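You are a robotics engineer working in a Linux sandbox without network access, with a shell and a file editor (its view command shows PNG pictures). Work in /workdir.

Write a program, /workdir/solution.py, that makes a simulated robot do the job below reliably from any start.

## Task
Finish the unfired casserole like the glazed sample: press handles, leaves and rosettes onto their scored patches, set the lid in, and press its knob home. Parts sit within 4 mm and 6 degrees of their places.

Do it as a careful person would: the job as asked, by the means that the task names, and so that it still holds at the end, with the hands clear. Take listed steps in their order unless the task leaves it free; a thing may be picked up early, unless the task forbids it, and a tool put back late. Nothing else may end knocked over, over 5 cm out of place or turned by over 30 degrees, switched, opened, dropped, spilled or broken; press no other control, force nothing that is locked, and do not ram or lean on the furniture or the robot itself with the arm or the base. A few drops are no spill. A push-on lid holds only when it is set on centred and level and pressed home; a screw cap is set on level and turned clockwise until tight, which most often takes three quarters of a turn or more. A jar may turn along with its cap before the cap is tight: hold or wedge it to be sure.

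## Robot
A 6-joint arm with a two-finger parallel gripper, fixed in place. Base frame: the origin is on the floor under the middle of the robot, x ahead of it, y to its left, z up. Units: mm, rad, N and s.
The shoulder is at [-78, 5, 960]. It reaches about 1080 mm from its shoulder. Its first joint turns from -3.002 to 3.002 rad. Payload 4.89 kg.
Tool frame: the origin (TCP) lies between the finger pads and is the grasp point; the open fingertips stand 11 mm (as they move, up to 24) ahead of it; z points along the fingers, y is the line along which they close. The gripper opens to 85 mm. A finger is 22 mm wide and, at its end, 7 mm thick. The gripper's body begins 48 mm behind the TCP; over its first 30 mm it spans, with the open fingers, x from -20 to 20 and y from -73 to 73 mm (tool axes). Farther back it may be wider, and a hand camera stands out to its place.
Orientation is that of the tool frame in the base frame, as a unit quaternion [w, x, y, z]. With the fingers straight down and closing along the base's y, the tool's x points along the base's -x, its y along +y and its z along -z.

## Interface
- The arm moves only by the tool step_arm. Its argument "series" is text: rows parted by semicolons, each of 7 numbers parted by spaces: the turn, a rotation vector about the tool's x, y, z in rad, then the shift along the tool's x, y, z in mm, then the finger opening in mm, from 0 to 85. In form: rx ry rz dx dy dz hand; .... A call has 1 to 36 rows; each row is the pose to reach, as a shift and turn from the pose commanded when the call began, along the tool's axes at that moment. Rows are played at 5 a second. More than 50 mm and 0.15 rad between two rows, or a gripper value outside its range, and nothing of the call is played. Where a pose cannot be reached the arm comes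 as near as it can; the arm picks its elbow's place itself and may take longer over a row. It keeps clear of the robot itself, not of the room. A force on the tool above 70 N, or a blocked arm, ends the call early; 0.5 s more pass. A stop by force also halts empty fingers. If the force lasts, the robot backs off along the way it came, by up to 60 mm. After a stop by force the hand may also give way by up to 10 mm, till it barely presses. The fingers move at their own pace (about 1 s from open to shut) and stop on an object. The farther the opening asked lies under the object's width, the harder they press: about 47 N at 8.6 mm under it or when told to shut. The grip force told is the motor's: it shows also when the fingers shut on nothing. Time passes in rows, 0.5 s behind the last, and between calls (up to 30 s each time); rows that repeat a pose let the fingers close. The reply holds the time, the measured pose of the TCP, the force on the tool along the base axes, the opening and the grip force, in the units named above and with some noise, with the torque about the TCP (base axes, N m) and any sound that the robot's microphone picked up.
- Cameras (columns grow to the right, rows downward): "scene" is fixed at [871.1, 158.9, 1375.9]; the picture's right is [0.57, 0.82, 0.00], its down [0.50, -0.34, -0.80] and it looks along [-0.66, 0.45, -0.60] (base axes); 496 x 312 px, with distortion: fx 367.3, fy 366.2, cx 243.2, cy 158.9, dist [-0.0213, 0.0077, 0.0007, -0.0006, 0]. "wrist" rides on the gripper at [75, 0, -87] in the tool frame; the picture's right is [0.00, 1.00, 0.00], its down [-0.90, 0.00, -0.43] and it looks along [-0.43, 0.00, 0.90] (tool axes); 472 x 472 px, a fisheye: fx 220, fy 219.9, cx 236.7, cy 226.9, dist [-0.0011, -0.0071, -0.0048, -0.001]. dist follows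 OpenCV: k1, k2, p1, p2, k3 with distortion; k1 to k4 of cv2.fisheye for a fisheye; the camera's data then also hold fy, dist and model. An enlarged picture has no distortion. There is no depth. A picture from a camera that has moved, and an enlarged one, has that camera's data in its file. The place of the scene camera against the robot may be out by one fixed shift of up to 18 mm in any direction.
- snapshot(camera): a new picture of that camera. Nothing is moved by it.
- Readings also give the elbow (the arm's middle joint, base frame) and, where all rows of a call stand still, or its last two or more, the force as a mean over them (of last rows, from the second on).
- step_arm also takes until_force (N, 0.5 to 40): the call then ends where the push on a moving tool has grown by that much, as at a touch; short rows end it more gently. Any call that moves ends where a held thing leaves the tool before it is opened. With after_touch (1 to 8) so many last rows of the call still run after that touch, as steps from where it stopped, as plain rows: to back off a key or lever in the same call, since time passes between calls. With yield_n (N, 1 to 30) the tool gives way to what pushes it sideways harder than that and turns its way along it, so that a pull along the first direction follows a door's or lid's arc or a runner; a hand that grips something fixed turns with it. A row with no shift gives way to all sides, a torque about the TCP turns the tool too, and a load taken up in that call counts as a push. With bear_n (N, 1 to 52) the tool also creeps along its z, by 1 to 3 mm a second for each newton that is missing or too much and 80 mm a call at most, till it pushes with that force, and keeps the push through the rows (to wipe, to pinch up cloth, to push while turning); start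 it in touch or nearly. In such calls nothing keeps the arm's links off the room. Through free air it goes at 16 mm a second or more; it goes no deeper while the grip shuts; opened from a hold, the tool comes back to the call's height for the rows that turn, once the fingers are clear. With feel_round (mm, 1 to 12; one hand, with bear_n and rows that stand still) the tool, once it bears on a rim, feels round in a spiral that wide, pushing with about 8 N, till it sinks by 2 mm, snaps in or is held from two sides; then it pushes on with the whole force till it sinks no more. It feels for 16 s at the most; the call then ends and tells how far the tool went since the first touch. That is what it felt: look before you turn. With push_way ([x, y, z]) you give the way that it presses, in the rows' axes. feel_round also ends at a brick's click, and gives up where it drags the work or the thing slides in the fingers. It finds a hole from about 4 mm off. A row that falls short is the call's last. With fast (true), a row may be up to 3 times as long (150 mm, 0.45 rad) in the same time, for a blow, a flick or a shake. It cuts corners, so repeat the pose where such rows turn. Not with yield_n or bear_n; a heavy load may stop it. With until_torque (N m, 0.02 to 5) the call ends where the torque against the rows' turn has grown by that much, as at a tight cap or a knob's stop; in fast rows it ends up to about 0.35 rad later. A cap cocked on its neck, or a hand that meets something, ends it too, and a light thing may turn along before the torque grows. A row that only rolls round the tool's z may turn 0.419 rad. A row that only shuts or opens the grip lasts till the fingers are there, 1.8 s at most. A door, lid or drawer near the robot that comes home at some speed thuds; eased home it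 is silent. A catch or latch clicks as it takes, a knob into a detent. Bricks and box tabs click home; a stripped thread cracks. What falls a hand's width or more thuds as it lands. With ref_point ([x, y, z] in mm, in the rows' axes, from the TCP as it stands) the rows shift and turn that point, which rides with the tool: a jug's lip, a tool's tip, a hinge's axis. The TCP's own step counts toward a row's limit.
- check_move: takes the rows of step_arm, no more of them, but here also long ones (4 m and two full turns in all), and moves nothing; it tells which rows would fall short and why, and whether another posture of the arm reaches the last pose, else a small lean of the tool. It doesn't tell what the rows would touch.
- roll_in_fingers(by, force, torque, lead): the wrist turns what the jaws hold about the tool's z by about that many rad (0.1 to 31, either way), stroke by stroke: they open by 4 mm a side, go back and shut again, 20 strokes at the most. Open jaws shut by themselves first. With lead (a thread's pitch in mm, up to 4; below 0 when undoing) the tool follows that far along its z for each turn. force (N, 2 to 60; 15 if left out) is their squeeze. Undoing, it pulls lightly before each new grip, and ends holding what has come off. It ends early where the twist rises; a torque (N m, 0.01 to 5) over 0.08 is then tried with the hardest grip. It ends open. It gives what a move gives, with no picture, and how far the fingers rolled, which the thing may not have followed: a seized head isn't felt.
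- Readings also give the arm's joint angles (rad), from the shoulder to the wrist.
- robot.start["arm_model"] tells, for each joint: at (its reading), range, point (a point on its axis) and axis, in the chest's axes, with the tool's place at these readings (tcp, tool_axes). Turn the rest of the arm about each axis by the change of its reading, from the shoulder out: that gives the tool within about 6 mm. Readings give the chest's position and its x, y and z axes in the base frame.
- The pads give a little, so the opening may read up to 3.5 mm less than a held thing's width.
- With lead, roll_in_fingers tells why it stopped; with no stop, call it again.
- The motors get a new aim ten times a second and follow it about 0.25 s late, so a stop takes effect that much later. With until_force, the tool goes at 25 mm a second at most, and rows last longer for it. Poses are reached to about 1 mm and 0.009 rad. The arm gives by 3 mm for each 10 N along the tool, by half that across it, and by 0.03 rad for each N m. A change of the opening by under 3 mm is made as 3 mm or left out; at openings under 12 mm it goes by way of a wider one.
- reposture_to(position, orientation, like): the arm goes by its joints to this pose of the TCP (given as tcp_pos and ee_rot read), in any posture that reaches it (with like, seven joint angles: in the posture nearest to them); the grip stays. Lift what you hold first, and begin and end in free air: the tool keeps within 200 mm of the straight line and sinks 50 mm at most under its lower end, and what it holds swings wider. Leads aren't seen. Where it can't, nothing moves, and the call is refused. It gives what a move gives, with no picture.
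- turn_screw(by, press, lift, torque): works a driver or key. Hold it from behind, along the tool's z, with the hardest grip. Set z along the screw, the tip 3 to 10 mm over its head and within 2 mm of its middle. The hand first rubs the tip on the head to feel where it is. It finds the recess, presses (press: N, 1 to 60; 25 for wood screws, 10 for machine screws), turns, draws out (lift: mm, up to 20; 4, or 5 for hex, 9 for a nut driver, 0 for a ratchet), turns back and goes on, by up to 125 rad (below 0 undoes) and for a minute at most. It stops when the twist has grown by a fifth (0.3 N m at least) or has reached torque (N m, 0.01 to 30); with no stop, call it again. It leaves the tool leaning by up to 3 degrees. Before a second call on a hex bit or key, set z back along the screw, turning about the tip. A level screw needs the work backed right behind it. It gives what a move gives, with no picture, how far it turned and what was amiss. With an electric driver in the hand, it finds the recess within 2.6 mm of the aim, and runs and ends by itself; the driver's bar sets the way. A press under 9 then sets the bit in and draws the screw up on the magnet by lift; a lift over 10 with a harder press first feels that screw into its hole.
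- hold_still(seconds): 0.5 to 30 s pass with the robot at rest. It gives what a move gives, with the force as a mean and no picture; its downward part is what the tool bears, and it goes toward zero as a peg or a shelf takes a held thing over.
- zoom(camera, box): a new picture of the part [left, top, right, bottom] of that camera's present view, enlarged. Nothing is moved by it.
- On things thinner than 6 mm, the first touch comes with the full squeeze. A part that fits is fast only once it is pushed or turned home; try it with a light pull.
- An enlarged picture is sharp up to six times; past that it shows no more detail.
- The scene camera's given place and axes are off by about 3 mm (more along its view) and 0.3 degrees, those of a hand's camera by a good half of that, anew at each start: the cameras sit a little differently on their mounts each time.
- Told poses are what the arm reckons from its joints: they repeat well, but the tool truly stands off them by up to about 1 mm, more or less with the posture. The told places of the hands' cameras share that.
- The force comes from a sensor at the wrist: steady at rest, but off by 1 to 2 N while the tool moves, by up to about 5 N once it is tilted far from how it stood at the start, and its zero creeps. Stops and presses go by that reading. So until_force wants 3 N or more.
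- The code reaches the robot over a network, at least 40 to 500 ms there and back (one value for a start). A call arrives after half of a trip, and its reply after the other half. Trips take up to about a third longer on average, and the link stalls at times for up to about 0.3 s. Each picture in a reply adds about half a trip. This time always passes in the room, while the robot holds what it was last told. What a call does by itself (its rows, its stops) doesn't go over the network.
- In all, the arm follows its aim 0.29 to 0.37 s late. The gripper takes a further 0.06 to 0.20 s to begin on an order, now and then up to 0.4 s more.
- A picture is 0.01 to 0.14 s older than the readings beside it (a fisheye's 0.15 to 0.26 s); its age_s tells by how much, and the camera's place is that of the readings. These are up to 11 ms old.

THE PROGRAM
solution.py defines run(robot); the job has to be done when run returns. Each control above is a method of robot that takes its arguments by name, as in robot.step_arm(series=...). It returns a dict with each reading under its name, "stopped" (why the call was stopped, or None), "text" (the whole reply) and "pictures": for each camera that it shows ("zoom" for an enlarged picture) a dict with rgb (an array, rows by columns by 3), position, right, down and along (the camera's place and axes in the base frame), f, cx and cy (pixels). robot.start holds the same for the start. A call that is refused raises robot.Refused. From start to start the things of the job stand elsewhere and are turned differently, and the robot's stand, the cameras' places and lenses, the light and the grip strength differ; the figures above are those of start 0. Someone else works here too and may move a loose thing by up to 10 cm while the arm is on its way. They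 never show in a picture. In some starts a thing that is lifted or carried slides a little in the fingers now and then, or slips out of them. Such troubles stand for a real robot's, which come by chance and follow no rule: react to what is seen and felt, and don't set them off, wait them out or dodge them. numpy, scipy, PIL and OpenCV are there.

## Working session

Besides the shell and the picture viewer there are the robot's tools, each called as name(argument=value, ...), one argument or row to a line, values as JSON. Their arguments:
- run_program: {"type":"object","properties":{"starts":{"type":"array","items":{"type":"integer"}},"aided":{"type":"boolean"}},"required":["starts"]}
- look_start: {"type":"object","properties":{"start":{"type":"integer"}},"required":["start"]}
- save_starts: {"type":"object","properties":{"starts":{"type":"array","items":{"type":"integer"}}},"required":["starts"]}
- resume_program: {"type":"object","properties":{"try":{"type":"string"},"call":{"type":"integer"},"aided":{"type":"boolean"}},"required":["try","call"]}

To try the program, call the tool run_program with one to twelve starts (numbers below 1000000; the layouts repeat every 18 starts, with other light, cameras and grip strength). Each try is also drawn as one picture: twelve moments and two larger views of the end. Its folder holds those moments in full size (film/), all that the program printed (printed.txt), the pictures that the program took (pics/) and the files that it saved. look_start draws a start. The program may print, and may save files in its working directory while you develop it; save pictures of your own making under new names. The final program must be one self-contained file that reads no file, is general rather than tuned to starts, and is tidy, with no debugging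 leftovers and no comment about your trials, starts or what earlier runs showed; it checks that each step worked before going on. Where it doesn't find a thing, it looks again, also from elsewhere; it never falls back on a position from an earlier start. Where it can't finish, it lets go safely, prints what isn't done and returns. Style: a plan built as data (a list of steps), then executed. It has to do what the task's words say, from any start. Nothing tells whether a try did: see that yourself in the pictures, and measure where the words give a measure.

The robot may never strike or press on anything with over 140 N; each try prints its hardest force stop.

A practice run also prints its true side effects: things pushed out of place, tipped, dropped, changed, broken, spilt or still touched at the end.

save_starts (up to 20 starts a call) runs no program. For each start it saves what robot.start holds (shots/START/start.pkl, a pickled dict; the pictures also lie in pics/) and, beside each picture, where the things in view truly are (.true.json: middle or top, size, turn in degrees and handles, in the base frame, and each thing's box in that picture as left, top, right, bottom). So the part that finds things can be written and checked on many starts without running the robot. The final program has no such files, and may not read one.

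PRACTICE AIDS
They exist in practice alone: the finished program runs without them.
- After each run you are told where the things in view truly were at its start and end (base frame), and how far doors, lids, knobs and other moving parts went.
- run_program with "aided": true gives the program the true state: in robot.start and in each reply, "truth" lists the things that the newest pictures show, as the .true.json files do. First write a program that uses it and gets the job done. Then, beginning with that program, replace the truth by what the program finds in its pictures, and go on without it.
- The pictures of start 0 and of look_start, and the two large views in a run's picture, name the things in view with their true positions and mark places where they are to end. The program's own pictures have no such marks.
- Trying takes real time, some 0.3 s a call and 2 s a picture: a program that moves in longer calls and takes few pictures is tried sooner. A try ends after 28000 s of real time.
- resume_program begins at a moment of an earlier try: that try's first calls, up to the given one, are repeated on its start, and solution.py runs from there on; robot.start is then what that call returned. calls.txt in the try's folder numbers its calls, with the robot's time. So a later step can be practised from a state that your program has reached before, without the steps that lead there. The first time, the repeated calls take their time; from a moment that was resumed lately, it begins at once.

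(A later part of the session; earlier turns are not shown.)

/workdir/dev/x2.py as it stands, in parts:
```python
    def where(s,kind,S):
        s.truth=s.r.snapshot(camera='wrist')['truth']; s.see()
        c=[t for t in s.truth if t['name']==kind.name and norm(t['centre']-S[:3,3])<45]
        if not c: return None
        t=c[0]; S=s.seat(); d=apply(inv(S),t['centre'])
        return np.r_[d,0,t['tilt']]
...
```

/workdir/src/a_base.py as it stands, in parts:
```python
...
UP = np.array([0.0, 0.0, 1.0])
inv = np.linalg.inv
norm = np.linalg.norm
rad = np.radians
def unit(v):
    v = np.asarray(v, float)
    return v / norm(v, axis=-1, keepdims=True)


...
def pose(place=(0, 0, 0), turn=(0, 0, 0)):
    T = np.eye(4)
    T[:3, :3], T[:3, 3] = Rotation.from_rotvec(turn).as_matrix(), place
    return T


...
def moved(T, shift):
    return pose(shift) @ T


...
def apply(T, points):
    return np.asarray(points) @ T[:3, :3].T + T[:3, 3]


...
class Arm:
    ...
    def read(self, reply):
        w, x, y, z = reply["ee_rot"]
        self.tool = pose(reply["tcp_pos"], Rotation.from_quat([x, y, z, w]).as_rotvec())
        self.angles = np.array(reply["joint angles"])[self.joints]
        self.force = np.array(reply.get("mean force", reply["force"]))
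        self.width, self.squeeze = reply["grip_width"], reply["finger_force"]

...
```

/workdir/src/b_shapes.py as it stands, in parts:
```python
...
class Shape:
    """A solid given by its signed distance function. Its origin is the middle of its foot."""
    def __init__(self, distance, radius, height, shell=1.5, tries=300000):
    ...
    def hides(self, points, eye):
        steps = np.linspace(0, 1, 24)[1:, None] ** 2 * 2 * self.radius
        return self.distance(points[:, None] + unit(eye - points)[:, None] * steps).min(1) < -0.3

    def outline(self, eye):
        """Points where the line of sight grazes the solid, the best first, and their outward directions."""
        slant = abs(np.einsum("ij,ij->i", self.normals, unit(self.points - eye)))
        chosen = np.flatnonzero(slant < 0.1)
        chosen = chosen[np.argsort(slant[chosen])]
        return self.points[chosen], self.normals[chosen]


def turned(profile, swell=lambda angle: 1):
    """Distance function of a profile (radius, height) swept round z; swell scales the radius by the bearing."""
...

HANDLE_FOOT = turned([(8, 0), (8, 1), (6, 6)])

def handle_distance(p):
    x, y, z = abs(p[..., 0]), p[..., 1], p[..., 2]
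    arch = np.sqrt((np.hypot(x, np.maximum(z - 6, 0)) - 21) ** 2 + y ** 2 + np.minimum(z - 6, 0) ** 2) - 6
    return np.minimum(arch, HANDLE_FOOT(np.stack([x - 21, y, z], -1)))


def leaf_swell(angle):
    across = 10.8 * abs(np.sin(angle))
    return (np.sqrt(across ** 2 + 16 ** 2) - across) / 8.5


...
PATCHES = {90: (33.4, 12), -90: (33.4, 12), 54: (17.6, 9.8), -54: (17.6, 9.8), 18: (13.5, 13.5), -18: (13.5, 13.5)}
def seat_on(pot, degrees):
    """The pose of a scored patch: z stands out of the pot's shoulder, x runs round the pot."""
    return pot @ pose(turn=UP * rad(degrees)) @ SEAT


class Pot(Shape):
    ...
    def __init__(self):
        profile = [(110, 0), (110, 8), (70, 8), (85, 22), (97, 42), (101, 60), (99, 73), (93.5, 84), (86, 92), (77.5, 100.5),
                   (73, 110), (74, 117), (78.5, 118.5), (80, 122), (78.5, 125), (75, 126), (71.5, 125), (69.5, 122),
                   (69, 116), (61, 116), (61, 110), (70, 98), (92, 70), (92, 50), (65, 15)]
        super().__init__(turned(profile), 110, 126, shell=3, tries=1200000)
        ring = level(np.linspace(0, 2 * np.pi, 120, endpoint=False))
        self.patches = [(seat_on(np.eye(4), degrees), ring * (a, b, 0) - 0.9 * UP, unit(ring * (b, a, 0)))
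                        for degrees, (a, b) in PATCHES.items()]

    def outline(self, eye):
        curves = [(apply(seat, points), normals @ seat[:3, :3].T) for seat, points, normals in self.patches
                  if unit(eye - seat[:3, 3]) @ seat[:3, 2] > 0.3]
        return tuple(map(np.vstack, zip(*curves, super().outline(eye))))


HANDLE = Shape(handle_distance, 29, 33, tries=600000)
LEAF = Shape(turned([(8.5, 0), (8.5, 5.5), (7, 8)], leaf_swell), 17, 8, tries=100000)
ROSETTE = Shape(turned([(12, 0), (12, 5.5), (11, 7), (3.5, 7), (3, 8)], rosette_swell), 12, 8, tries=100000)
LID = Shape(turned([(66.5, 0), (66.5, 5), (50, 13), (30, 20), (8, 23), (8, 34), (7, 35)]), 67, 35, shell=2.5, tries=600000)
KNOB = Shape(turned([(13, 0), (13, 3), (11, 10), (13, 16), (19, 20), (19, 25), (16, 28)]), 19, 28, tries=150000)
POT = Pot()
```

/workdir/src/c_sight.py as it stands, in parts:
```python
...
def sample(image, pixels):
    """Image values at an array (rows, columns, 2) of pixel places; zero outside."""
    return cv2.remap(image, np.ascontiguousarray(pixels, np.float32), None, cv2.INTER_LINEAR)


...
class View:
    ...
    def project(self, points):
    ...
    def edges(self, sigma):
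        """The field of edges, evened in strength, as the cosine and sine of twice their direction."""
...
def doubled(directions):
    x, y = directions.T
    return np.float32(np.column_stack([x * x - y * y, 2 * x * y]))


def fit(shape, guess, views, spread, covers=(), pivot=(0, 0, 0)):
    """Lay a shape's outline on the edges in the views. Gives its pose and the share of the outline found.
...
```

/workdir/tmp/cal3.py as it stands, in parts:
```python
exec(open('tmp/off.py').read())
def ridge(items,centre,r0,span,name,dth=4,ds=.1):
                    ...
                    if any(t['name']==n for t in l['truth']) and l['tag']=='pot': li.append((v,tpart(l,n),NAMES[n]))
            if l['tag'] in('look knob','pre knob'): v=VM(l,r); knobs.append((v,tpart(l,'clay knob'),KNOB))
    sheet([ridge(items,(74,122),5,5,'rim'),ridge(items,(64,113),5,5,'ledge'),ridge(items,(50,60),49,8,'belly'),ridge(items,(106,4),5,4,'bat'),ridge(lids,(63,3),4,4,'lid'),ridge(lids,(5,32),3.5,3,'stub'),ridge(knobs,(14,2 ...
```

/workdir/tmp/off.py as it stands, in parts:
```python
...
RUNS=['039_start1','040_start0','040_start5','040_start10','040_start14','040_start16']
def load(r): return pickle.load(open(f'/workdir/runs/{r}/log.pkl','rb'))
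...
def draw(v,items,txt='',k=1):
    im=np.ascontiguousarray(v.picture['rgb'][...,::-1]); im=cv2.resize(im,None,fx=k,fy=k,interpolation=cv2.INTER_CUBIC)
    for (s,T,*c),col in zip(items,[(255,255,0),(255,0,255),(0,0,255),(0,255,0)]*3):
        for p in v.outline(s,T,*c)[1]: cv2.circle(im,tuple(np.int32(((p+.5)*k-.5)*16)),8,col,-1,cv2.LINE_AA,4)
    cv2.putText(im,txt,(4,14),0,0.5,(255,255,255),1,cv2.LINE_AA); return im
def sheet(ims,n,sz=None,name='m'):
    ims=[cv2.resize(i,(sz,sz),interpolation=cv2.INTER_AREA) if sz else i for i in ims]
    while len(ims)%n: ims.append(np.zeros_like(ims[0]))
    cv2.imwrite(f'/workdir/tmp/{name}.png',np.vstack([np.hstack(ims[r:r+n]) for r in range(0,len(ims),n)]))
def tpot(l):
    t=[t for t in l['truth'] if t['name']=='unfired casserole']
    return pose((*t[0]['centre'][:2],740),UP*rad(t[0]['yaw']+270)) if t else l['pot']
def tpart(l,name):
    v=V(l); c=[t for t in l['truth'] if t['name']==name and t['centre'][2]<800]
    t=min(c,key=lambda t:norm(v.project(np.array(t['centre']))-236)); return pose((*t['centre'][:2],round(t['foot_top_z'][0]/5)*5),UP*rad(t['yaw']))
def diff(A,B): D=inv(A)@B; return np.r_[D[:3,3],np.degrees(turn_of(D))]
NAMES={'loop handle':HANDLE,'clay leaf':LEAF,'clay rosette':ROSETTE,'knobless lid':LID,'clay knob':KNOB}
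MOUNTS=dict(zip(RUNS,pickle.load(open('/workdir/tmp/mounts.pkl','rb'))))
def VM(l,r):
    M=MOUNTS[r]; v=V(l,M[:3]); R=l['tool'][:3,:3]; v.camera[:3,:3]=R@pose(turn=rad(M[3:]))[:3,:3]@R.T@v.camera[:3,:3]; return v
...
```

View /workdir/tmp/m.png

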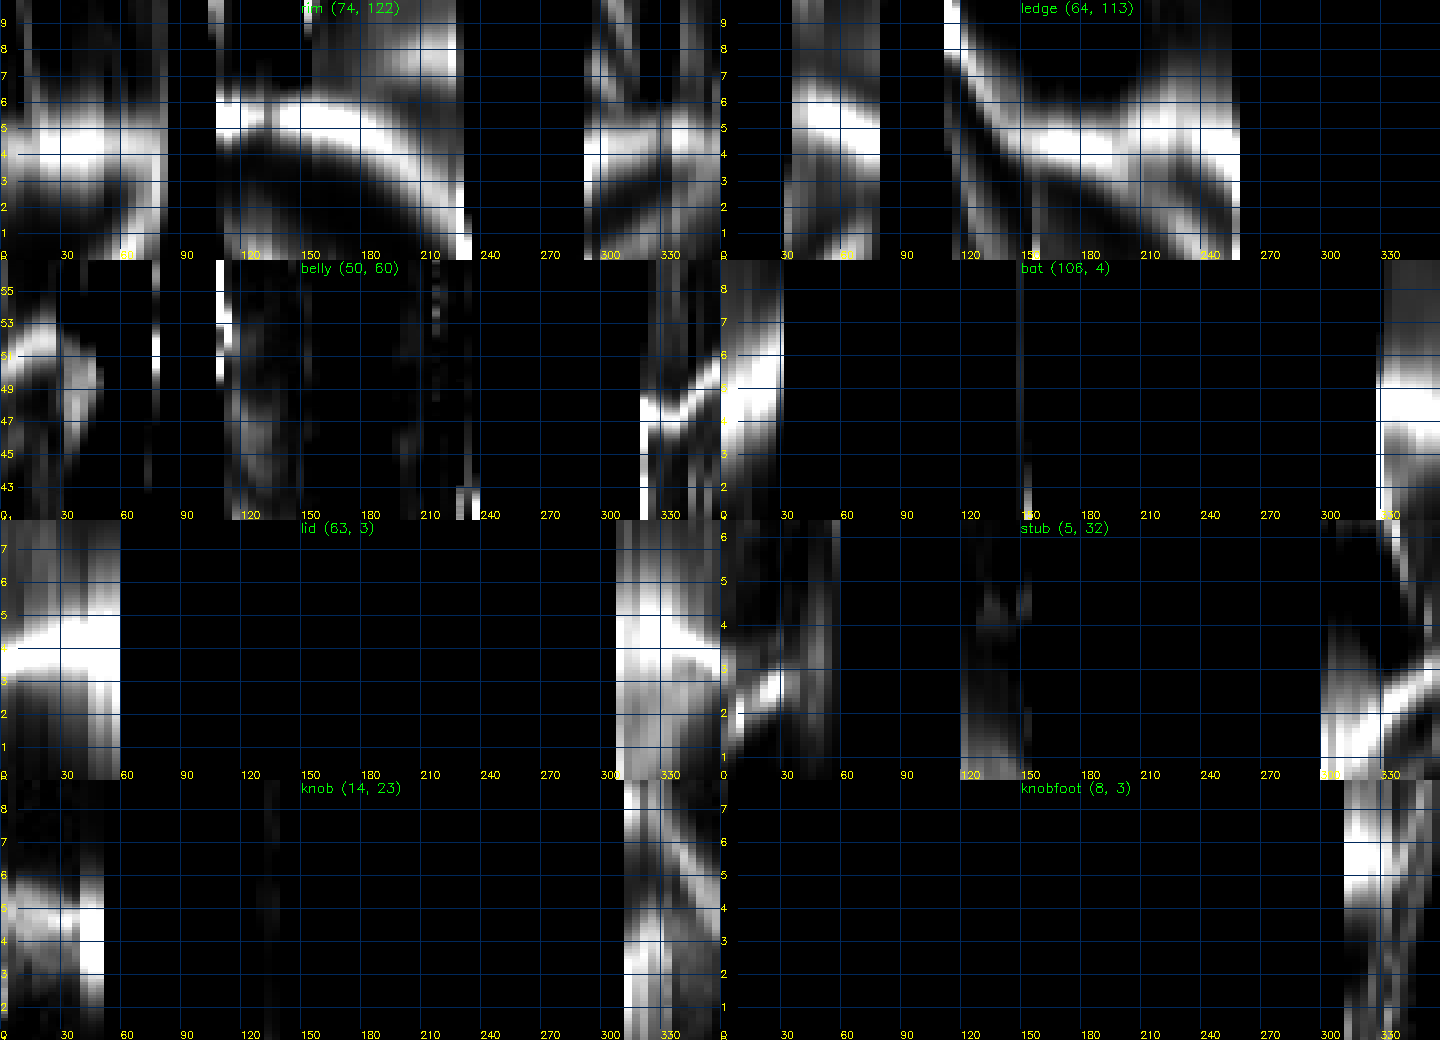

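```bash
cd /workdir; python3 - <<'E'
import re
s=open('src/b_shapes.py').read()
a=s.index("        profile = [(110, 0)"); b=s.index("        super().__init__(turned(profile)")
s=s[:a]+'''        profile = [(108, 0), (110.2, 2.3), (110.2, 8.2), (68, 8.2), (80, 21), (87.4, 31), (94.3, 43), (99.4, 57),
                   (100.3, 65), (99.3, 76), (97.5, 80), (86.3, 92.3), (76, 102), (72, 112), (74, 117.6), (77.1, 118.9),
                   (78.4, 122), (77.1, 125.1), (74, 126.4), (71, 126.2), (69.2, 124), (68.7, 115.5), (59.8, 115),
                   (60, 110), (90, 75), (92, 55), (62, 15)]
'''+s[b:]
s=s.replace("[(66.5, 0), (66.5, 5), (50, 13), (30, 20), (8, 23), (8, 34), (7, 35)]","[(66.5, 0), (66.5, 5.2), (50, 13), (30, 20), (8, 23), (8, 33), (6.5, 35)]")
open('src/b_shapes.py','w').write(s)
E
cat > tmp/cal4.py <<'E'
exec(open('tmp/off.py').read())
from scipy.optimize import minimize
def handle(p):
    foot=turned([(p[3],0),(p[3],p[4]),(p[2],p[5])])
    def d(q):
        x,y,z=abs(q[...,0]),q[...,1],q[...,2]
        return np.minimum(np.sqrt((np.hypot(x,np.maximum(z-p[1],0))-p[0])**2+y**2+np.minimum(z-p[1],0)**2)-p[2],foot(np.stack([x-p[0],y,z],-1)))
    return Shape(d,30,34,tries=300000)
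def leaf(p):
    def sw(a): c=(p[0]**2-p[1]**2)/2/p[1]*abs(np.sin(a)); return np.minimum(np.sqrt(c*c+p[0]**2)-c,p[4])/p[1]
    return Shape(turned([(p[1],0),(p[1],p[2]),(p[3],8)],sw),17,8,tries=60000)
def ros(p): return Shape(turned([(p[0],0),(p[0],p[2]),(p[3],p[4]),(p[5],p[4]),(p[5]-.5,8)],lambda a:1-p[1]+p[1]*np.cos(8*a)),13,8,tries=60000)
def knob(p): return Shape(turned([(p[0],0),(p[0],3),(11,10),(12,14),(p[1],p[2]),(p[3],p[4]),(p[5],p[6]),(10,28)]),20,28,tries=80000)
name,make,p={'h':('loop handle',handle,[21,6,5.8,7.7,1,6]),'l':('clay leaf',leaf,[16,8.5,5.5,7,15.7]),'r':('clay rosette',ros,[12.3,.08,5,11,6.5,3.5]),'k':('clay knob',knob,[11,18.3,18,19,22,17.5,26])}[sys.argv[1]]
p=np.array(p,float); sc=np.where(p<.2,.02,.5); items=[]
for r in RUNS:
    for l in load(r):
        if l['tag'] in('look '+name,'pre '+name) or (name=='clay knob' and l['tag'] in('look knob','pre knob')):
            v=VM(l,r); T=tpart(l,name)
            if norm(v.project(T[:3,3])-236)<130: items.append([v,T,T])
def cost(p,sg):
    S=make(p); t=0
    for v,T0,T in items: P,px,out=v.outline(S,T); t+=(sample(v.edges(sg),px[None])[0]*doubled(out)).sum(-1).mean()
    return -t/len(items)
for it,sg in enumerate((1.2,0,0)):
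    S=make(p); Q=[]
    for e in items: e[2],q=fit(S,e[1],[e[0]],(1,1,0,0,0,1)); Q.append([*diff(e[1],e[2])[[0,1,5]],q])
    o=minimize(cost,p,args=(sg,),method='Nelder-Mead',options=dict(maxfev=90,initial_simplex=np.vstack([p,p+np.diag(sc)/(1+it)]))); p=o.x
    np.set_printoptions(precision=2); print(name,len(items),p,round(o.fun,3),np.mean(Q,0),np.std(Q,0))
E
(python3 tmp/cal4.py h; python3 tmp/cal4.py k) > tmp/o1.txt & (python3 tmp/cal4.py l; python3 tmp/cal4.py r) > tmp/o2.txt; wait; cat tmp/o1.txt tmp/o2.txt
```

```text
loop handle 25 [20.66  6.5   5.7   8.05  1.53  6.32] -0.649 [-0.88 -0.   -0.04  0.78] [0.56 0.59 0.23 0.06]
loop handle 25 [20.71  6.4   5.68  8.11  1.8   6.48] -0.865 [-0.58 -0.01 -0.12  0.84] [0.56 0.58 0.17 0.05]
loop handle 25 [20.71  6.4   5.68  8.11  1.88  6.47] -0.874 [-0.49 -0.01 -0.13  0.84] [0.63 0.58 0.16 0.05]
clay knob 12 [10.63 19.31 18.   19.01 22.4  17.38 25.89] -0.804 [ 0.1   0.01 -0.11  0.83] [0.72 0.44 0.34 0.17]
clay knob 12 [10.29 19.37 18.02 19.   22.94 17.32 25.72] -1.175 [ 0.01  0.11 -0.01  0.97] [0.67 0.39 0.24 0.03]
clay knob 12 [10.32 19.36 18.   18.99 22.99 17.32 25.72] -1.185 [-0.01  0.11 -0.01  0.99] [0.65 0.39 0.24 0.02]
clay leaf 24 [15.61  8.54  4.79  7.44 16.23] -0.809 [ 0.53  0.31 -0.17  0.99] [0.61 0.32 0.21 0.01]
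clay leaf 24 [15.61  8.55  4.77  7.45 16.28] -1.037 [0.51 0.32 0.07 0.98] [0.63 0.32 0.17 0.01]
clay leaf 24 [15.61  8.55  4.74  7.46 16.33] -1.04 [0.51 0.32 0.06 0.98] [0.64 0.32 0.17 0.01]
clay rosette 24 [12.64  0.07  4.3  11.05  6.67  3.83] -0.724 [-0.08  0.21 -0.21  0.78] [0.53 0.72 0.38 0.08]
clay rosette 24 [12.69  0.08  4.34 11.07  6.72  3.68] -1.169 [-0.1   0.32 -0.09  0.94] [0.54 0.58 0.17 0.07]
clay rosette 24 [12.68  0.08  4.39 11.1   6.72  3.69] -1.173 [-0.11  0.31 -0.1   0.96] [0.53 0.57 0.19 0.06]
```

```bash
cd /workdir; python3 - <<'E'
s=open('src/b_shapes.py').read()
s=s.replace("[(8, 0), (8, 1), (6, 6)]","[(8.1, 0), (8.1, 1.9), (5.7, 6.5)]")
s=s.replace("""x, y, z = abs(p[..., 0]), p[..., 1], p[..., 2]
    arch = np.sqrt((np.hypot(x, np.maximum(z - 6, 0)) - 21) ** 2 + y ** 2 + np.minimum(z - 6, 0) ** 2) - 6
    return np.minimum(arch, HANDLE_FOOT(np.stack([x - 21, y, z], -1)))""","""x, y, z = abs(p[..., 0]), p[..., 1], p[..., 2] - 6.4
    arch = np.sqrt((np.hypot(x, np.maximum(z, 0)) - 20.7) ** 2 + y ** 2 + np.minimum(z, 0) ** 2) - 5.7
    return np.minimum(arch, HANDLE_FOOT(np.stack([x - 20.7, y, p[..., 2]], -1)))""")
s=s.replace("across = 10.8 * abs","across = 10 * abs").replace("(np.sqrt(across ** 2 + 16 ** 2) - across) / 8.5","(np.hypot(across, 15.6) - across) / 8.5")
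s=s.replace("[(8.5, 0), (8.5, 5.5), (7, 8)]","[(8.5, 0), (8.5, 4.8), (7.4, 8)]").replace("[(12, 0), (12, 5.5), (11, 7), (3.5, 7), (3, 8)], rosette_swell), 12,","[(12.7, 0), (12.7, 4.4), (11.1, 6.7), (3.7, 6.7), (3.2, 8)], rosette_swell), 13,")
s=s.replace("[(13, 0), (13, 3), (11, 10), (13, 16), (19, 20), (19, 25), (16, 28)]), 19,","[(10.5, 0), (11, 10), (12, 14), (19.3, 18), (19, 23), (17.3, 25.7), (10, 28)]), 20,")
open('src/b_shapes.py','w').write(s)
E
cat > tmp/p2.py <<'E'
exec(open('tmp/off.py').read())
K={'loop handle':(27,11),'clay leaf':(2.2,24.3),'clay rosette':(2.8,24.2)}
ims=[]; name=sys.argv[1]; S=NAMES[name]
for r in RUNS:
    L=load(r); n=0
    for i,l in enumerate(L):
        t=l['tag'].split(' ',1)
        if t[0]=='check' and t[1] in K: n+=1
        if len(t)<2 or t[1]!=name or t[0] not in('hover','pressed','eased','check'): continue
        v=VM(l,r); P0=tpot(l); deg=min(PATCHES,key=lambda d:norm(seat_on(P0,d)[:3,3]-l['tool'][:3,3]-20*l['tool'][:3,2]) if t[0]!='check' else norm(v.project(seat_on(P0,d)[:3,3])-236))
        seat=seat_on(P0,deg); nrm=seat[:3,2]; hold,ahead=K[name]; lean=abs(l['tool'][:3,2]@seat[:3,0])
        T0=seat.copy()
        if t[0]!='check': T0[:3,3]=apply(l['tool'],(0,0,ahead))-nrm*(hold+(11*lean if ahead>20 else 0))
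        P,qp=fit(POT,P0,[v],(2,2,0,0,0,1),[(S,T0)])
        sp={'hover':(2,.5,3,4 if ahead<20 else 1,3,2),'pressed':(2,.5,0,4 if ahead<20 else 0,0,2),'eased':(2,2.5,0,4 if ahead<20 else 0,0,3),'check':(2,2,0,3 if ahead<20 else 0,0,3)}[t[0]]
        if t[0] in('pressed','eased'): T0=moved(T0,-nrm*(nrm@(T0[:3,3]-seat[:3,3])))
        T,q=fit(S,T0,[v],sp,pivot=(0,0,hold))
        tr=[x for x in l['truth'] if x['name']==name]; c=apply(T,(0,0,15 if ahead<20 else 4)); tr=min(tr,key=lambda x:norm(x['centre']-c))
        if len(sys.argv)>2: print(r[-2:],i,t[0][:5],'pot',diff(P0,P)[[0,1,5]],round(qp,2),'part',diff(T0,T),round(q,2),'err',seat[:3,:3].T@(c-tr['centre']),round(np.degrees(np.arccos(T[2,2]))-tr['tilt']))
        ims.append((q,draw(v,[(S,T),(POT,P,[(S,T)])],f"{r[-2:]} {i} {t[0]} {q:.2f} {qp:.2f}")))
print(len(ims)); ims.sort(key=lambda a:a[0]); sheet([a[1] for a in ims[:8]+ims[len(ims)//2:][:4]],4)
E
python3 tmp/p2.py 'loop handle' 1 | head -60
```

```text
t1 10 hover pot [0.4 0.6 0. ] 0.7 part [-1.5 -0.6 -1.8 -1.9  4.2 -0.4] 0.82 err [ 0.1  0.  -1.4] 0
t1 12 press pot [-0.3  0.8  0.2] 0.85 part [-2.3 -0.2  0.  -0.6 -0.  -0.1] 0.77 err [-1.6 -0.3 -0.3] -1
t1 13 eased pot [-0.3  0.9 -0.7] 0.83 part [-1.  -4.2  0.  -0.4 -0.   0.2] 0.74 err [-0.5 -0.2 -0.3] 1
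t1 16 press pot [ 0.1  0.3 -0.6] 0.81 part [-3.2  0.2  0.   0.7 -0.  -0.4] 0.65 err [-1.9  0.2  0.5] 2
t1 17 eased pot [ 0.   0.1 -0.8] 0.85 part [-3.  -0.9  0.   0.3 -0.   0.2] 0.78 err [-1.8  0.1  0.5] 0
t1 19 check pot [0.1 0.7 0. ] 0.87 part [-2.1 -0.7  0.  -1.2 -0.   0.9] 0.73 err [-0.7  1.5  0.5] -1
t1 26 hover pot [-0.4 -0.2 -0.1] 0.75 part [ 0.6 -0.5 -2.3 -0.8 -6.5  0.4] 0.87 err [-0.5 -0.2 -1.8] 1
t1 28 press pot [-0.3 -0.1 -0.5] 0.92 part [ 3.3 -0.6  0.  -0.1  0.   0.3] 0.74 err [ 3.8  0.  -0.3] 0
t1 29 eased pot [-0.4 -0.3 -0.4] 0.9 part [ 2.9 -0.3  0.  -0.   0.   0.1] 0.79 err [ 3.5 -0.1 -0.3] 0
t1 31 check pot [-0.9 -0.1  0.7] 0.9 part [ 0.2  0.1  0.  -1.2  0.   0.4] 0.81 err [ 0.9  0.4 -0.3] -1
t0 8 hover pot [-0.2  0.2  1.2] 0.7 part [-1.5 -0.6 -1.7 -1.   6.   0. ] 0.85 err [-0.1  0.2 -1.5] 0
t0 9 press pot [-0.7  0.4 -0.1] 0.75 part [-2.1 -0.2  0.   0.2 -0.   0.1] 0.61 err [-1.2  0.5  0.4] 0
t0 10 eased pot [-0.8  0.5 -0.2] 0.8 part [-1.7 -0.   0.   0.3 -0.   0.2] 0.75 err [-1.   0.5  0.4] 0
t0 12 check pot [-0.3  0.6  0.5] 0.82 part [-0.2 -0.6  0.  -0.2 -0.   0.1] 0.67 err [0.5 0.1 0.4] 0
t0 16 hover pot [-0.6  0.3 -0.3] 0.71 part [ 1.5 -0.4 -1.8 -1.2 -5.2 -0.1] 0.9 err [-0.3  0.2 -1.3] 0
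t0 17 press pot [ 0.  -0.3  0.9] 0.82 part [ 3.3  0.2  0.   0.   0.  -0.5] 0.8 err [ 3.   0.9 -0.2] 1
t0 18 eased pot [ 0.7  0.4 -0.2] 0.74 part [ 3.6 -4.   0.  -0.8  0.  -0.3] 0.7 err [3.5 0.8 0.4] 0
t0 20 press pot [ 0.4 -0.5 -0. ] 0.83 part [ 2.9 -0.9  0.  -2.3  0.  -0.7] 0.74 err [ 2.6 -0.2 -0.1] 0
t0 21 eased pot [ 0.9  0.3 -0. ] 0.77 part [ 3.7 -4.3  0.  -1.   0.  -0.1] 0.72 err [3.4 0.3 0.4] 0
t0 23 press pot [-0.   0.   0.1] 0.84 part [ 2.3 -2.7  0.1 -5.7  0.   0.2] 0.75 err [ 2.   0.1 -0.6] 0
t0 24 eased pot [0.  0.  0.1] 0.75 part [ 0.6 -4.3  0.  -0.3  0.   0. ] 0.67 err [ 0.4 -0.2  0.4] 0
t0 26 press pot [0.2 0.2 0.1] 0.81 part [ 2.3 -2.4  0.1 -5.9  0.  -0. ] 0.77 err [ 2.2  0.  -0.8] 1
t0 27 eased pot [0.2 0.  0.1] 0.73 part [ 2.9 -4.1  0.  -0.7  0.   0.1] 0.76 err [ 2.9 -0.3  0.2] 0
t0 29 press pot [0.6 0.1 0.2] 0.82 part [ 3.  -2.4  0.2 -6.7  0.  -1. ] 0.73 err [ 2.   0.4 -0.6] -1
t0 30 eased pot [ 0.7  0.  -0.9] 0.67 part [ 3.6 -3.8  0.  -0.8  0.  -1.3] 0.72 err [ 3.4  0.8 -0.1] 0
t0 32 check pot [-0.2 -0.2 -0.5] 0.88 part [ 3.7 -0.3  0.   1.8  0.  -0.5] 0.62 err [ 58.4  -8.5 -58.6] 14
t5 8 hover pot [0.8 0.1 0.3] 0.7 part [-0.1  0.2 -2.9 -0.6  2.5 -0. ] 0.84 err [ 0.8  0.1 -3. ] 0
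t5 9 press pot [0.8 0.5 0.2] 0.85 part [-2.9 -1.   0.  -1.8 -0.  -1.3] 0.66 err [-3.4 -0.6 -0.3] -2
t5 10 eased pot [0.8 0.6 0. ] 0.79 part [-0.7 -4.3  0.  -0.6 -0.  -0.1] 0.77 err [-0.6 -0.5  0.2] 0
t5 12 press pot [1.9 0.6 0.1] 0.78 part [-3.3  1.3  0.1  4.5 -0.  -1.1] 0.65 err [-3.1  0.2  0.1] 5
t5 13 eased pot [ 0.5  0.8 -0.7] 0.77 part [-0.4 -3.8  0.  -0.2 -0.  -0.3] 0.8 err [-0.3  0.3 -0.4] 0
t5 15 press pot [ 0.6  0.5 -0.3] 0.83 part [-0.7 -0.7  0.  -1.2 -0.  -1.4] 0.73 err [-0.7  0.  -0.3] -1
t5 16 eased pot [ 0.2  0.3 -1. ] 0.83 part [-2.2 -0.2  0.  -0.2 -0.   0.2] 0.72 err [-2.3  0.5 -0.3] 0
t5 18 check pot [-0.4  0.9 -0.1] 0.89 part [ 1.3  0.1  0.   0.1 -0.   0.2] 0.73 err [ 0.6 -0.  -0.3] 0
t5 22 hover pot [ 0.6 -0.8 -1.7] 0.81 part [ 0.7 -0.2  4.1 -0.6 -3.8  0.1] 0.84 err [-0.5 -1.1 -2. ] 1
t5 23 press pot [ 0.  -1.1 -0.8] 0.96 part [ 3.1 -1.1  0.  -1.4  0.   1.2] 0.74 err [ 2.6 -1.4  0.2] -1
t5 24 eased pot [ 0.6 -0.8 -0.7] 0.95 part [ 3.2 -0.3  0.  -0.   0.   0.4] 0.79 err [ 3.5 -0.9  0.2] 0
t5 26 check pot [-0.1 -0.6 -0.6] 0.84 part [ 0.3 -0.3  0.  -0.5  0.   0.2] 0.86 err [ 0.3 -0.7  0.2] -1
10 8 hover pot [-0.6 -0.3  0.4] 0.68 part [-2.1 -0.7 -0.7 -1.8  7.1 -0.2] 0.9 err [-0.1 -0.2 -1. ] 0
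10 9 press pot [-0.5 -0.2 -0.9] 0.78 part [-2.3  0.4  0.   0.7 -0.   0.4] 0.78 err [-2.7  0.5  0.4] 1
10 10 eased pot [-0.8 -0.2 -0.4] 0.79 part [-2.5  0.1  0.  -0.1 -0.   0.1] 0.78 err [-2.8  0.3  0.4] 0
10 12 check pot [-0.8 -0.4  0. ] 0.87 part [-0.7  1.1  0.  -2.5 -0.   0.9] 0.71 err [-1.4  2.5  0.4] -3
10 16 hover pot [-0.5 -0.1 -0.1] 0.73 part [ 2.  -1.1 -1.3 -1.7 -5.7  0.3] 0.84 err [-0.5 -0.3 -1.8] 0
10 17 press pot [ 0.8 -0.  -0.4] 0.92 part [ 3.2 -0.3  0.  -0.   0.  -0.2] 0.78 err [2.7 0.  0.4] 0
10 18 eased pot [ 0.7 -0.4 -0.3] 0.85 part [ 3.  -0.2  0.   0.1  0.  -0.2] 0.83 err [ 2.6 -0.1  0.4] 0
10 20 check pot [ 0.3 -0.2 -0.1] 0.87 part [ 2.6 -0.9  0.  -0.8  0.  -0.1] 0.86 err [0.5 0.  0.4] -1
14 8 hover pot [1.3 0.1 0.2] 0.73 part [-1.1 -0.3 -2.6 -0.7  3.6 -0.2] 0.76 err [ 0.5  0.  -2.8] 0
14 9 press pot [ 0.4 -0.   0.3] 0.86 part [-1.7 -0.5  0.  -0.8 -0.  -2.1] 0.7 err [-0.8 -0.2  0.4] -1
14 10 eased pot [-0.3 -0.6  0.4] 0.89 part [-3.7  1.   0.   1.7 -0.   0.3] 0.7 err [-2.8  0.5  0.9] 2
14 12 check pot [-0.4 -0.5  0.4] 0.86 part [-1.3  0.5  0.   1.  -0.   0.1] 0.63 err [-1.3  0.4  0.9] 1
14 16 hover pot [-0.  -1.1  0.1] 0.77 part [ 0.3 -0.5 -2.9 -0.1 -4.   0.1] 0.74 err [-0.2 -0.9 -1.9] 0
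14 17 press pot [ 0.  -0.3 -0.3] 0.95 part [ 2.1 -0.4  0.  -0.3  0.  -0. ] 0.84 err [ 2.5 -0.8  0.2] 0
14 18 eased pot [ 0.  -0.5 -0.3] 0.86 part [ 1.5 -4.8  0.  -0.8  0.   0.1] 0.76 err [ 1.3 -0.5 -0.3] 0
14 20 press pot [ 0.3 -0.7 -0.4] 0.91 part [ 2.2 -0.9  0.  -1.3  0.  -0. ] 0.74 err [ 2.3 -0.   0.4] -1
14 21 eased pot [-0.3 -0.8 -0.1] 0.93 part [ 1.6 -0.4  0.  -0.2  0.  -0.1] 0.82 err [ 1.2  0.3 -0.2] 0
14 23 check pot [-0.8 -0.6  0. ] 0.84 part [-0.4 -0.7  0.   0.1  0.   0.1] 0.81 err [-0.4  0.5 -0.2] 0
16 10 hover pot [-0.   0.8  0.5] 0.74 part [-1.7 -0.9 -1.6 -1.6  4.5 -0.2] 0.79 err [ 0.8 -0.9 -1. ] 1
16 11 press pot [-0.4  1.5 -0.4] 0.84 part [-2.1 -0.5  0.  -0.5 -0.  -0. ] 0.69 err [-0.9 -1.3  0.2] 0
16 12 eased pot [-0.6  1.7  0.3] 0.87 part [-1.8 -0.3  0.   0.  -0.  -0. ] 0.74 err [-0.6 -1.3  0.2] 0
16 14 check pot [-0.2  2.   0.6] 0.82 part [-2.5 -1.2  0.  -0.2 -0.   0.2] 0.65 err [-1.1 -1.7  0.2] 0
```

View /workdir/tmp/m.png

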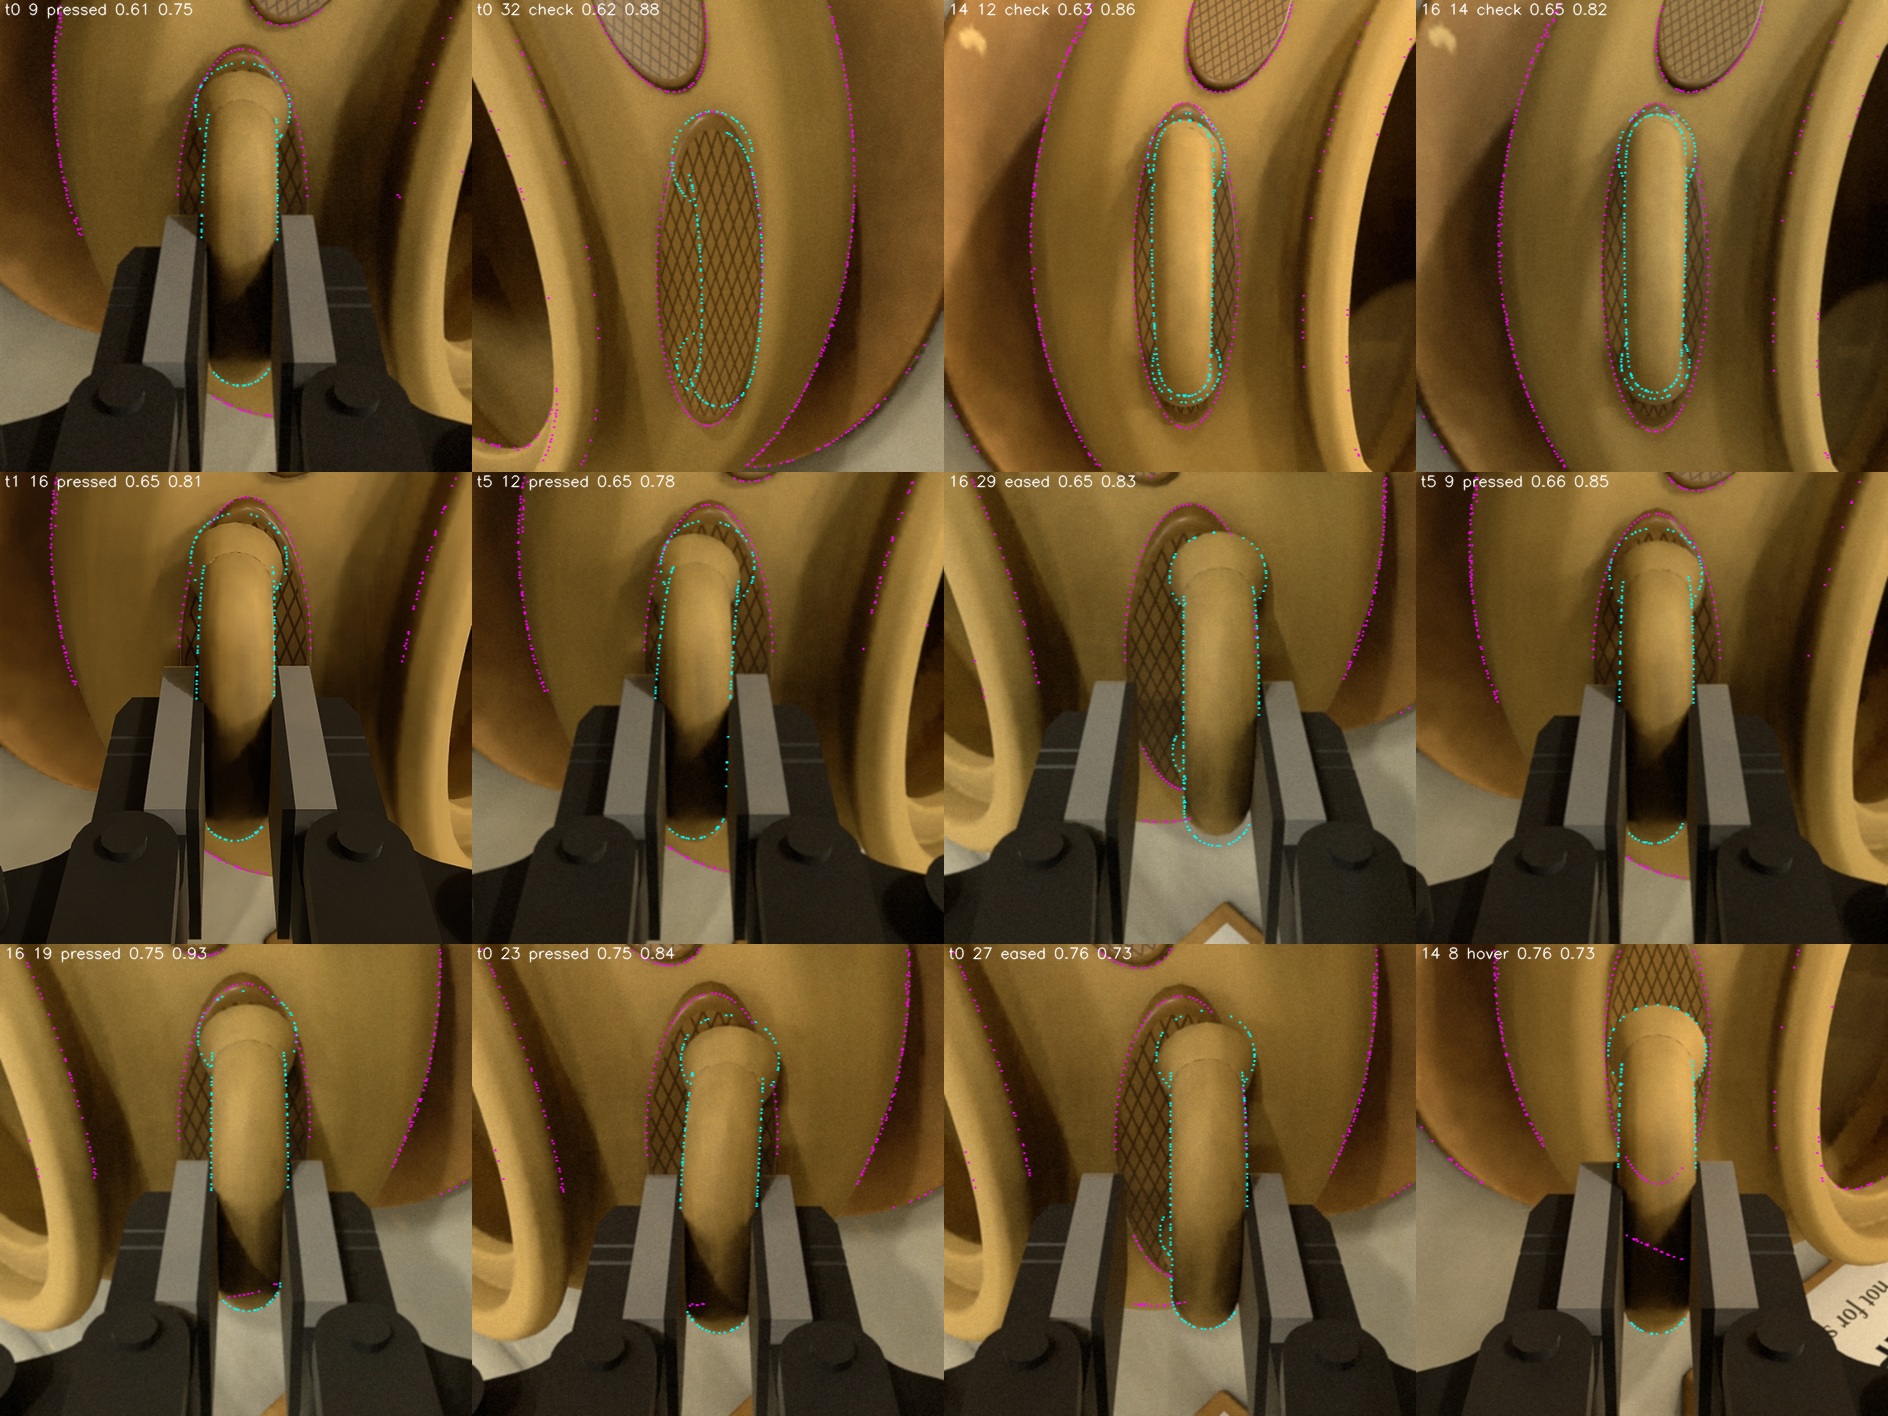

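```bash
cd /workdir; cat > tmp/p3.py <<'E'
exec(open('tmp/off.py').read())
ims=[]
for r in ('040_start5','039_start1'):
  for l in load(r):
    if l['tag'] in('pot','final','hoverw clay rosette','hover clay leaf'):
        v=VM(l,r)
        for t in l['truth']:
            if t['name']!='loop handle': continue
            if t['centre'][2]<800: T=pose((*t['centre'][:2],765),UP*rad(t['yaw']))
            else: T=min((seat_on(tpot(l),d) for d in(90,-90)),key=lambda S:norm(S[:3,3]-t['centre']))
            c=apply(T,(0,0,15)); u=v.project(c); side=abs(unit(v.eye-c)@T[:3,1])
            if side<.55 or abs(u-236).max()>215: continue
            h=40*l['f']/norm(c-v.eye); k=150/h; M=np.array([[k,0,150-k*u[0]],[0,k,150-k*u[1]]])
            im=cv2.warpAffine(np.ascontiguousarray(l['rgb'][...,::-1]),M,(300,300),flags=cv2.INTER_CUBIC)
            for p in v.outline(HANDLE,T,spacing=3)[1]: cv2.circle(im,tuple(np.int32((p*k+M[:,2])*16)),8,(255,255,0),-1,cv2.LINE_AA,4)
            ims.append(im)
print(len(ims)); sheet(ims[:18],6)
E
python3 tmp/p3.py
```

```text
16
```

View /workdir/tmp/m.png

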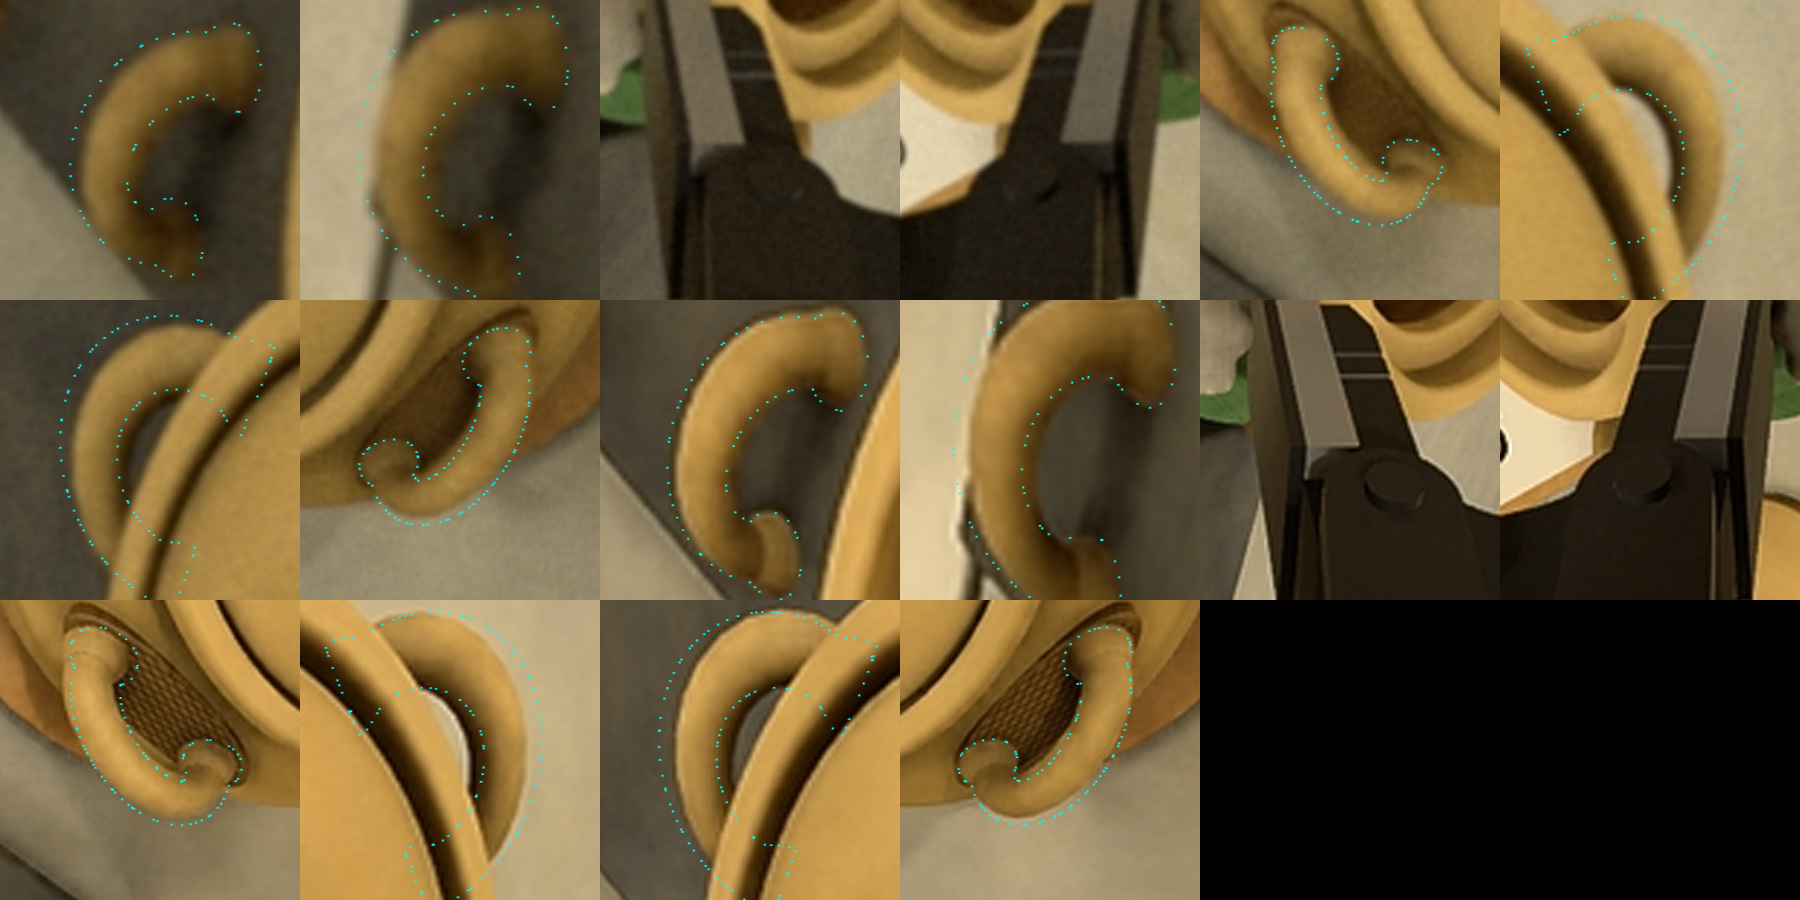

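```bash
cd /workdir; cat > tmp/cal5.py <<'E'
exec(open('tmp/off.py').read())
from scipy.optimize import minimize
def make(p):
    a,b,z0,r,rf,hf,hc,rc=p; foot=turned([(rf,0),(rf-.2,hf),(rc,hc)])
    def d(q):
        x,y,z=abs(q[...,0]),q[...,1],q[...,2]-z0; zz=np.maximum(z,0); k=np.hypot(x/a,zz/b)+1e-9; g=np.hypot(x/a**2,zz/b**2)/k+1e-9
        return np.minimum(np.maximum(np.hypot((k-1)/g,y)-r,-q[...,2]),foot(np.stack([x-a,y,q[...,2]],-1)))
    return Shape(d,30,34,tries=200000)
p=np.array([21,22,3,5.8,8,1.5,6,6.]); name='loop handle'; items=[]
for r in RUNS:
    L=load(r); seen={}
    for l in L:
        if l['tag'] in('look '+name,'pre '+name):
            v=VM(l,r); T=tpart(l,name)
            if norm(v.project(T[:3,3])-236)<130: items.append([v,T,T,(1,1,0,0,0,1)])
        if l['tag']=='pot':
            v=VM(l,r)
            for t in l['truth']:
                if t['name']==name:
                    T=pose((*t['centre'][:2],765),UP*rad(t['yaw']))
                    if abs(v.project(T[:3,3])-236).max()<205 and not POT.hides(apply(inv(tpot(l))@T,[(21,0,0),(-21,0,0)]),apply(inv(tpot(l)),v.eye)).any(): items.append([v,T,T,(1,1,0,0,0,1)])
def cost(p,sg):
    S=make(p); t=0
    for v,T0,T,sp in items: P,px,out=v.outline(S,T,spacing=4); t+=(sample(v.edges(sg),px[None])[0]*doubled(out)).sum(-1).mean()
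    return -t/len(items)
for it,sg in enumerate((1.2,0,0,0)):
    S=make(p); Q=[]
    for e in items: e[2],q=fit(S,e[1],[e[0]],e[3]); Q.append([*diff(e[1],e[2])[[0,1,5]],q])
    o=minimize(cost,p,args=(sg,),method='Nelder-Mead',options=dict(maxfev=110,initial_simplex=np.vstack([p,p+np.diag([.4,1,1,.2,.4,1,1,.4])/(1+it*.5)]))); p=o.x
    np.set_printoptions(precision=2); print(name,len(items),p,round(o.fun,3),np.mean(Q,0),np.std(Q,0))
E
python3 tmp/cal5.py
```

```text
loop handle 43 [21.29 21.48  3.04  5.79  7.98  2.19  9.13  6.12] -0.706 [0.01 0.1  0.   0.89] [0.42 0.63 0.28 0.08]
loop handle 43 [21.15 21.58  3.09  5.79  8.15  1.47 10.81  5.56] -0.948 [ 0.04  0.06 -0.1   0.93] [0.4  0.61 0.21 0.05]
loop handle 43 [21.16 21.6   3.19  5.79  8.15  1.49 10.82  5.57] -0.954 [ 0.02  0.06 -0.07  0.94] [0.39 0.62 0.22 0.04]
loop handle 43 [21.17 21.61  3.2   5.8   8.15  1.52 10.87  5.57] -0.951 [ 0.    0.08 -0.07  0.94] [0.36 0.61 0.22 0.04]
```

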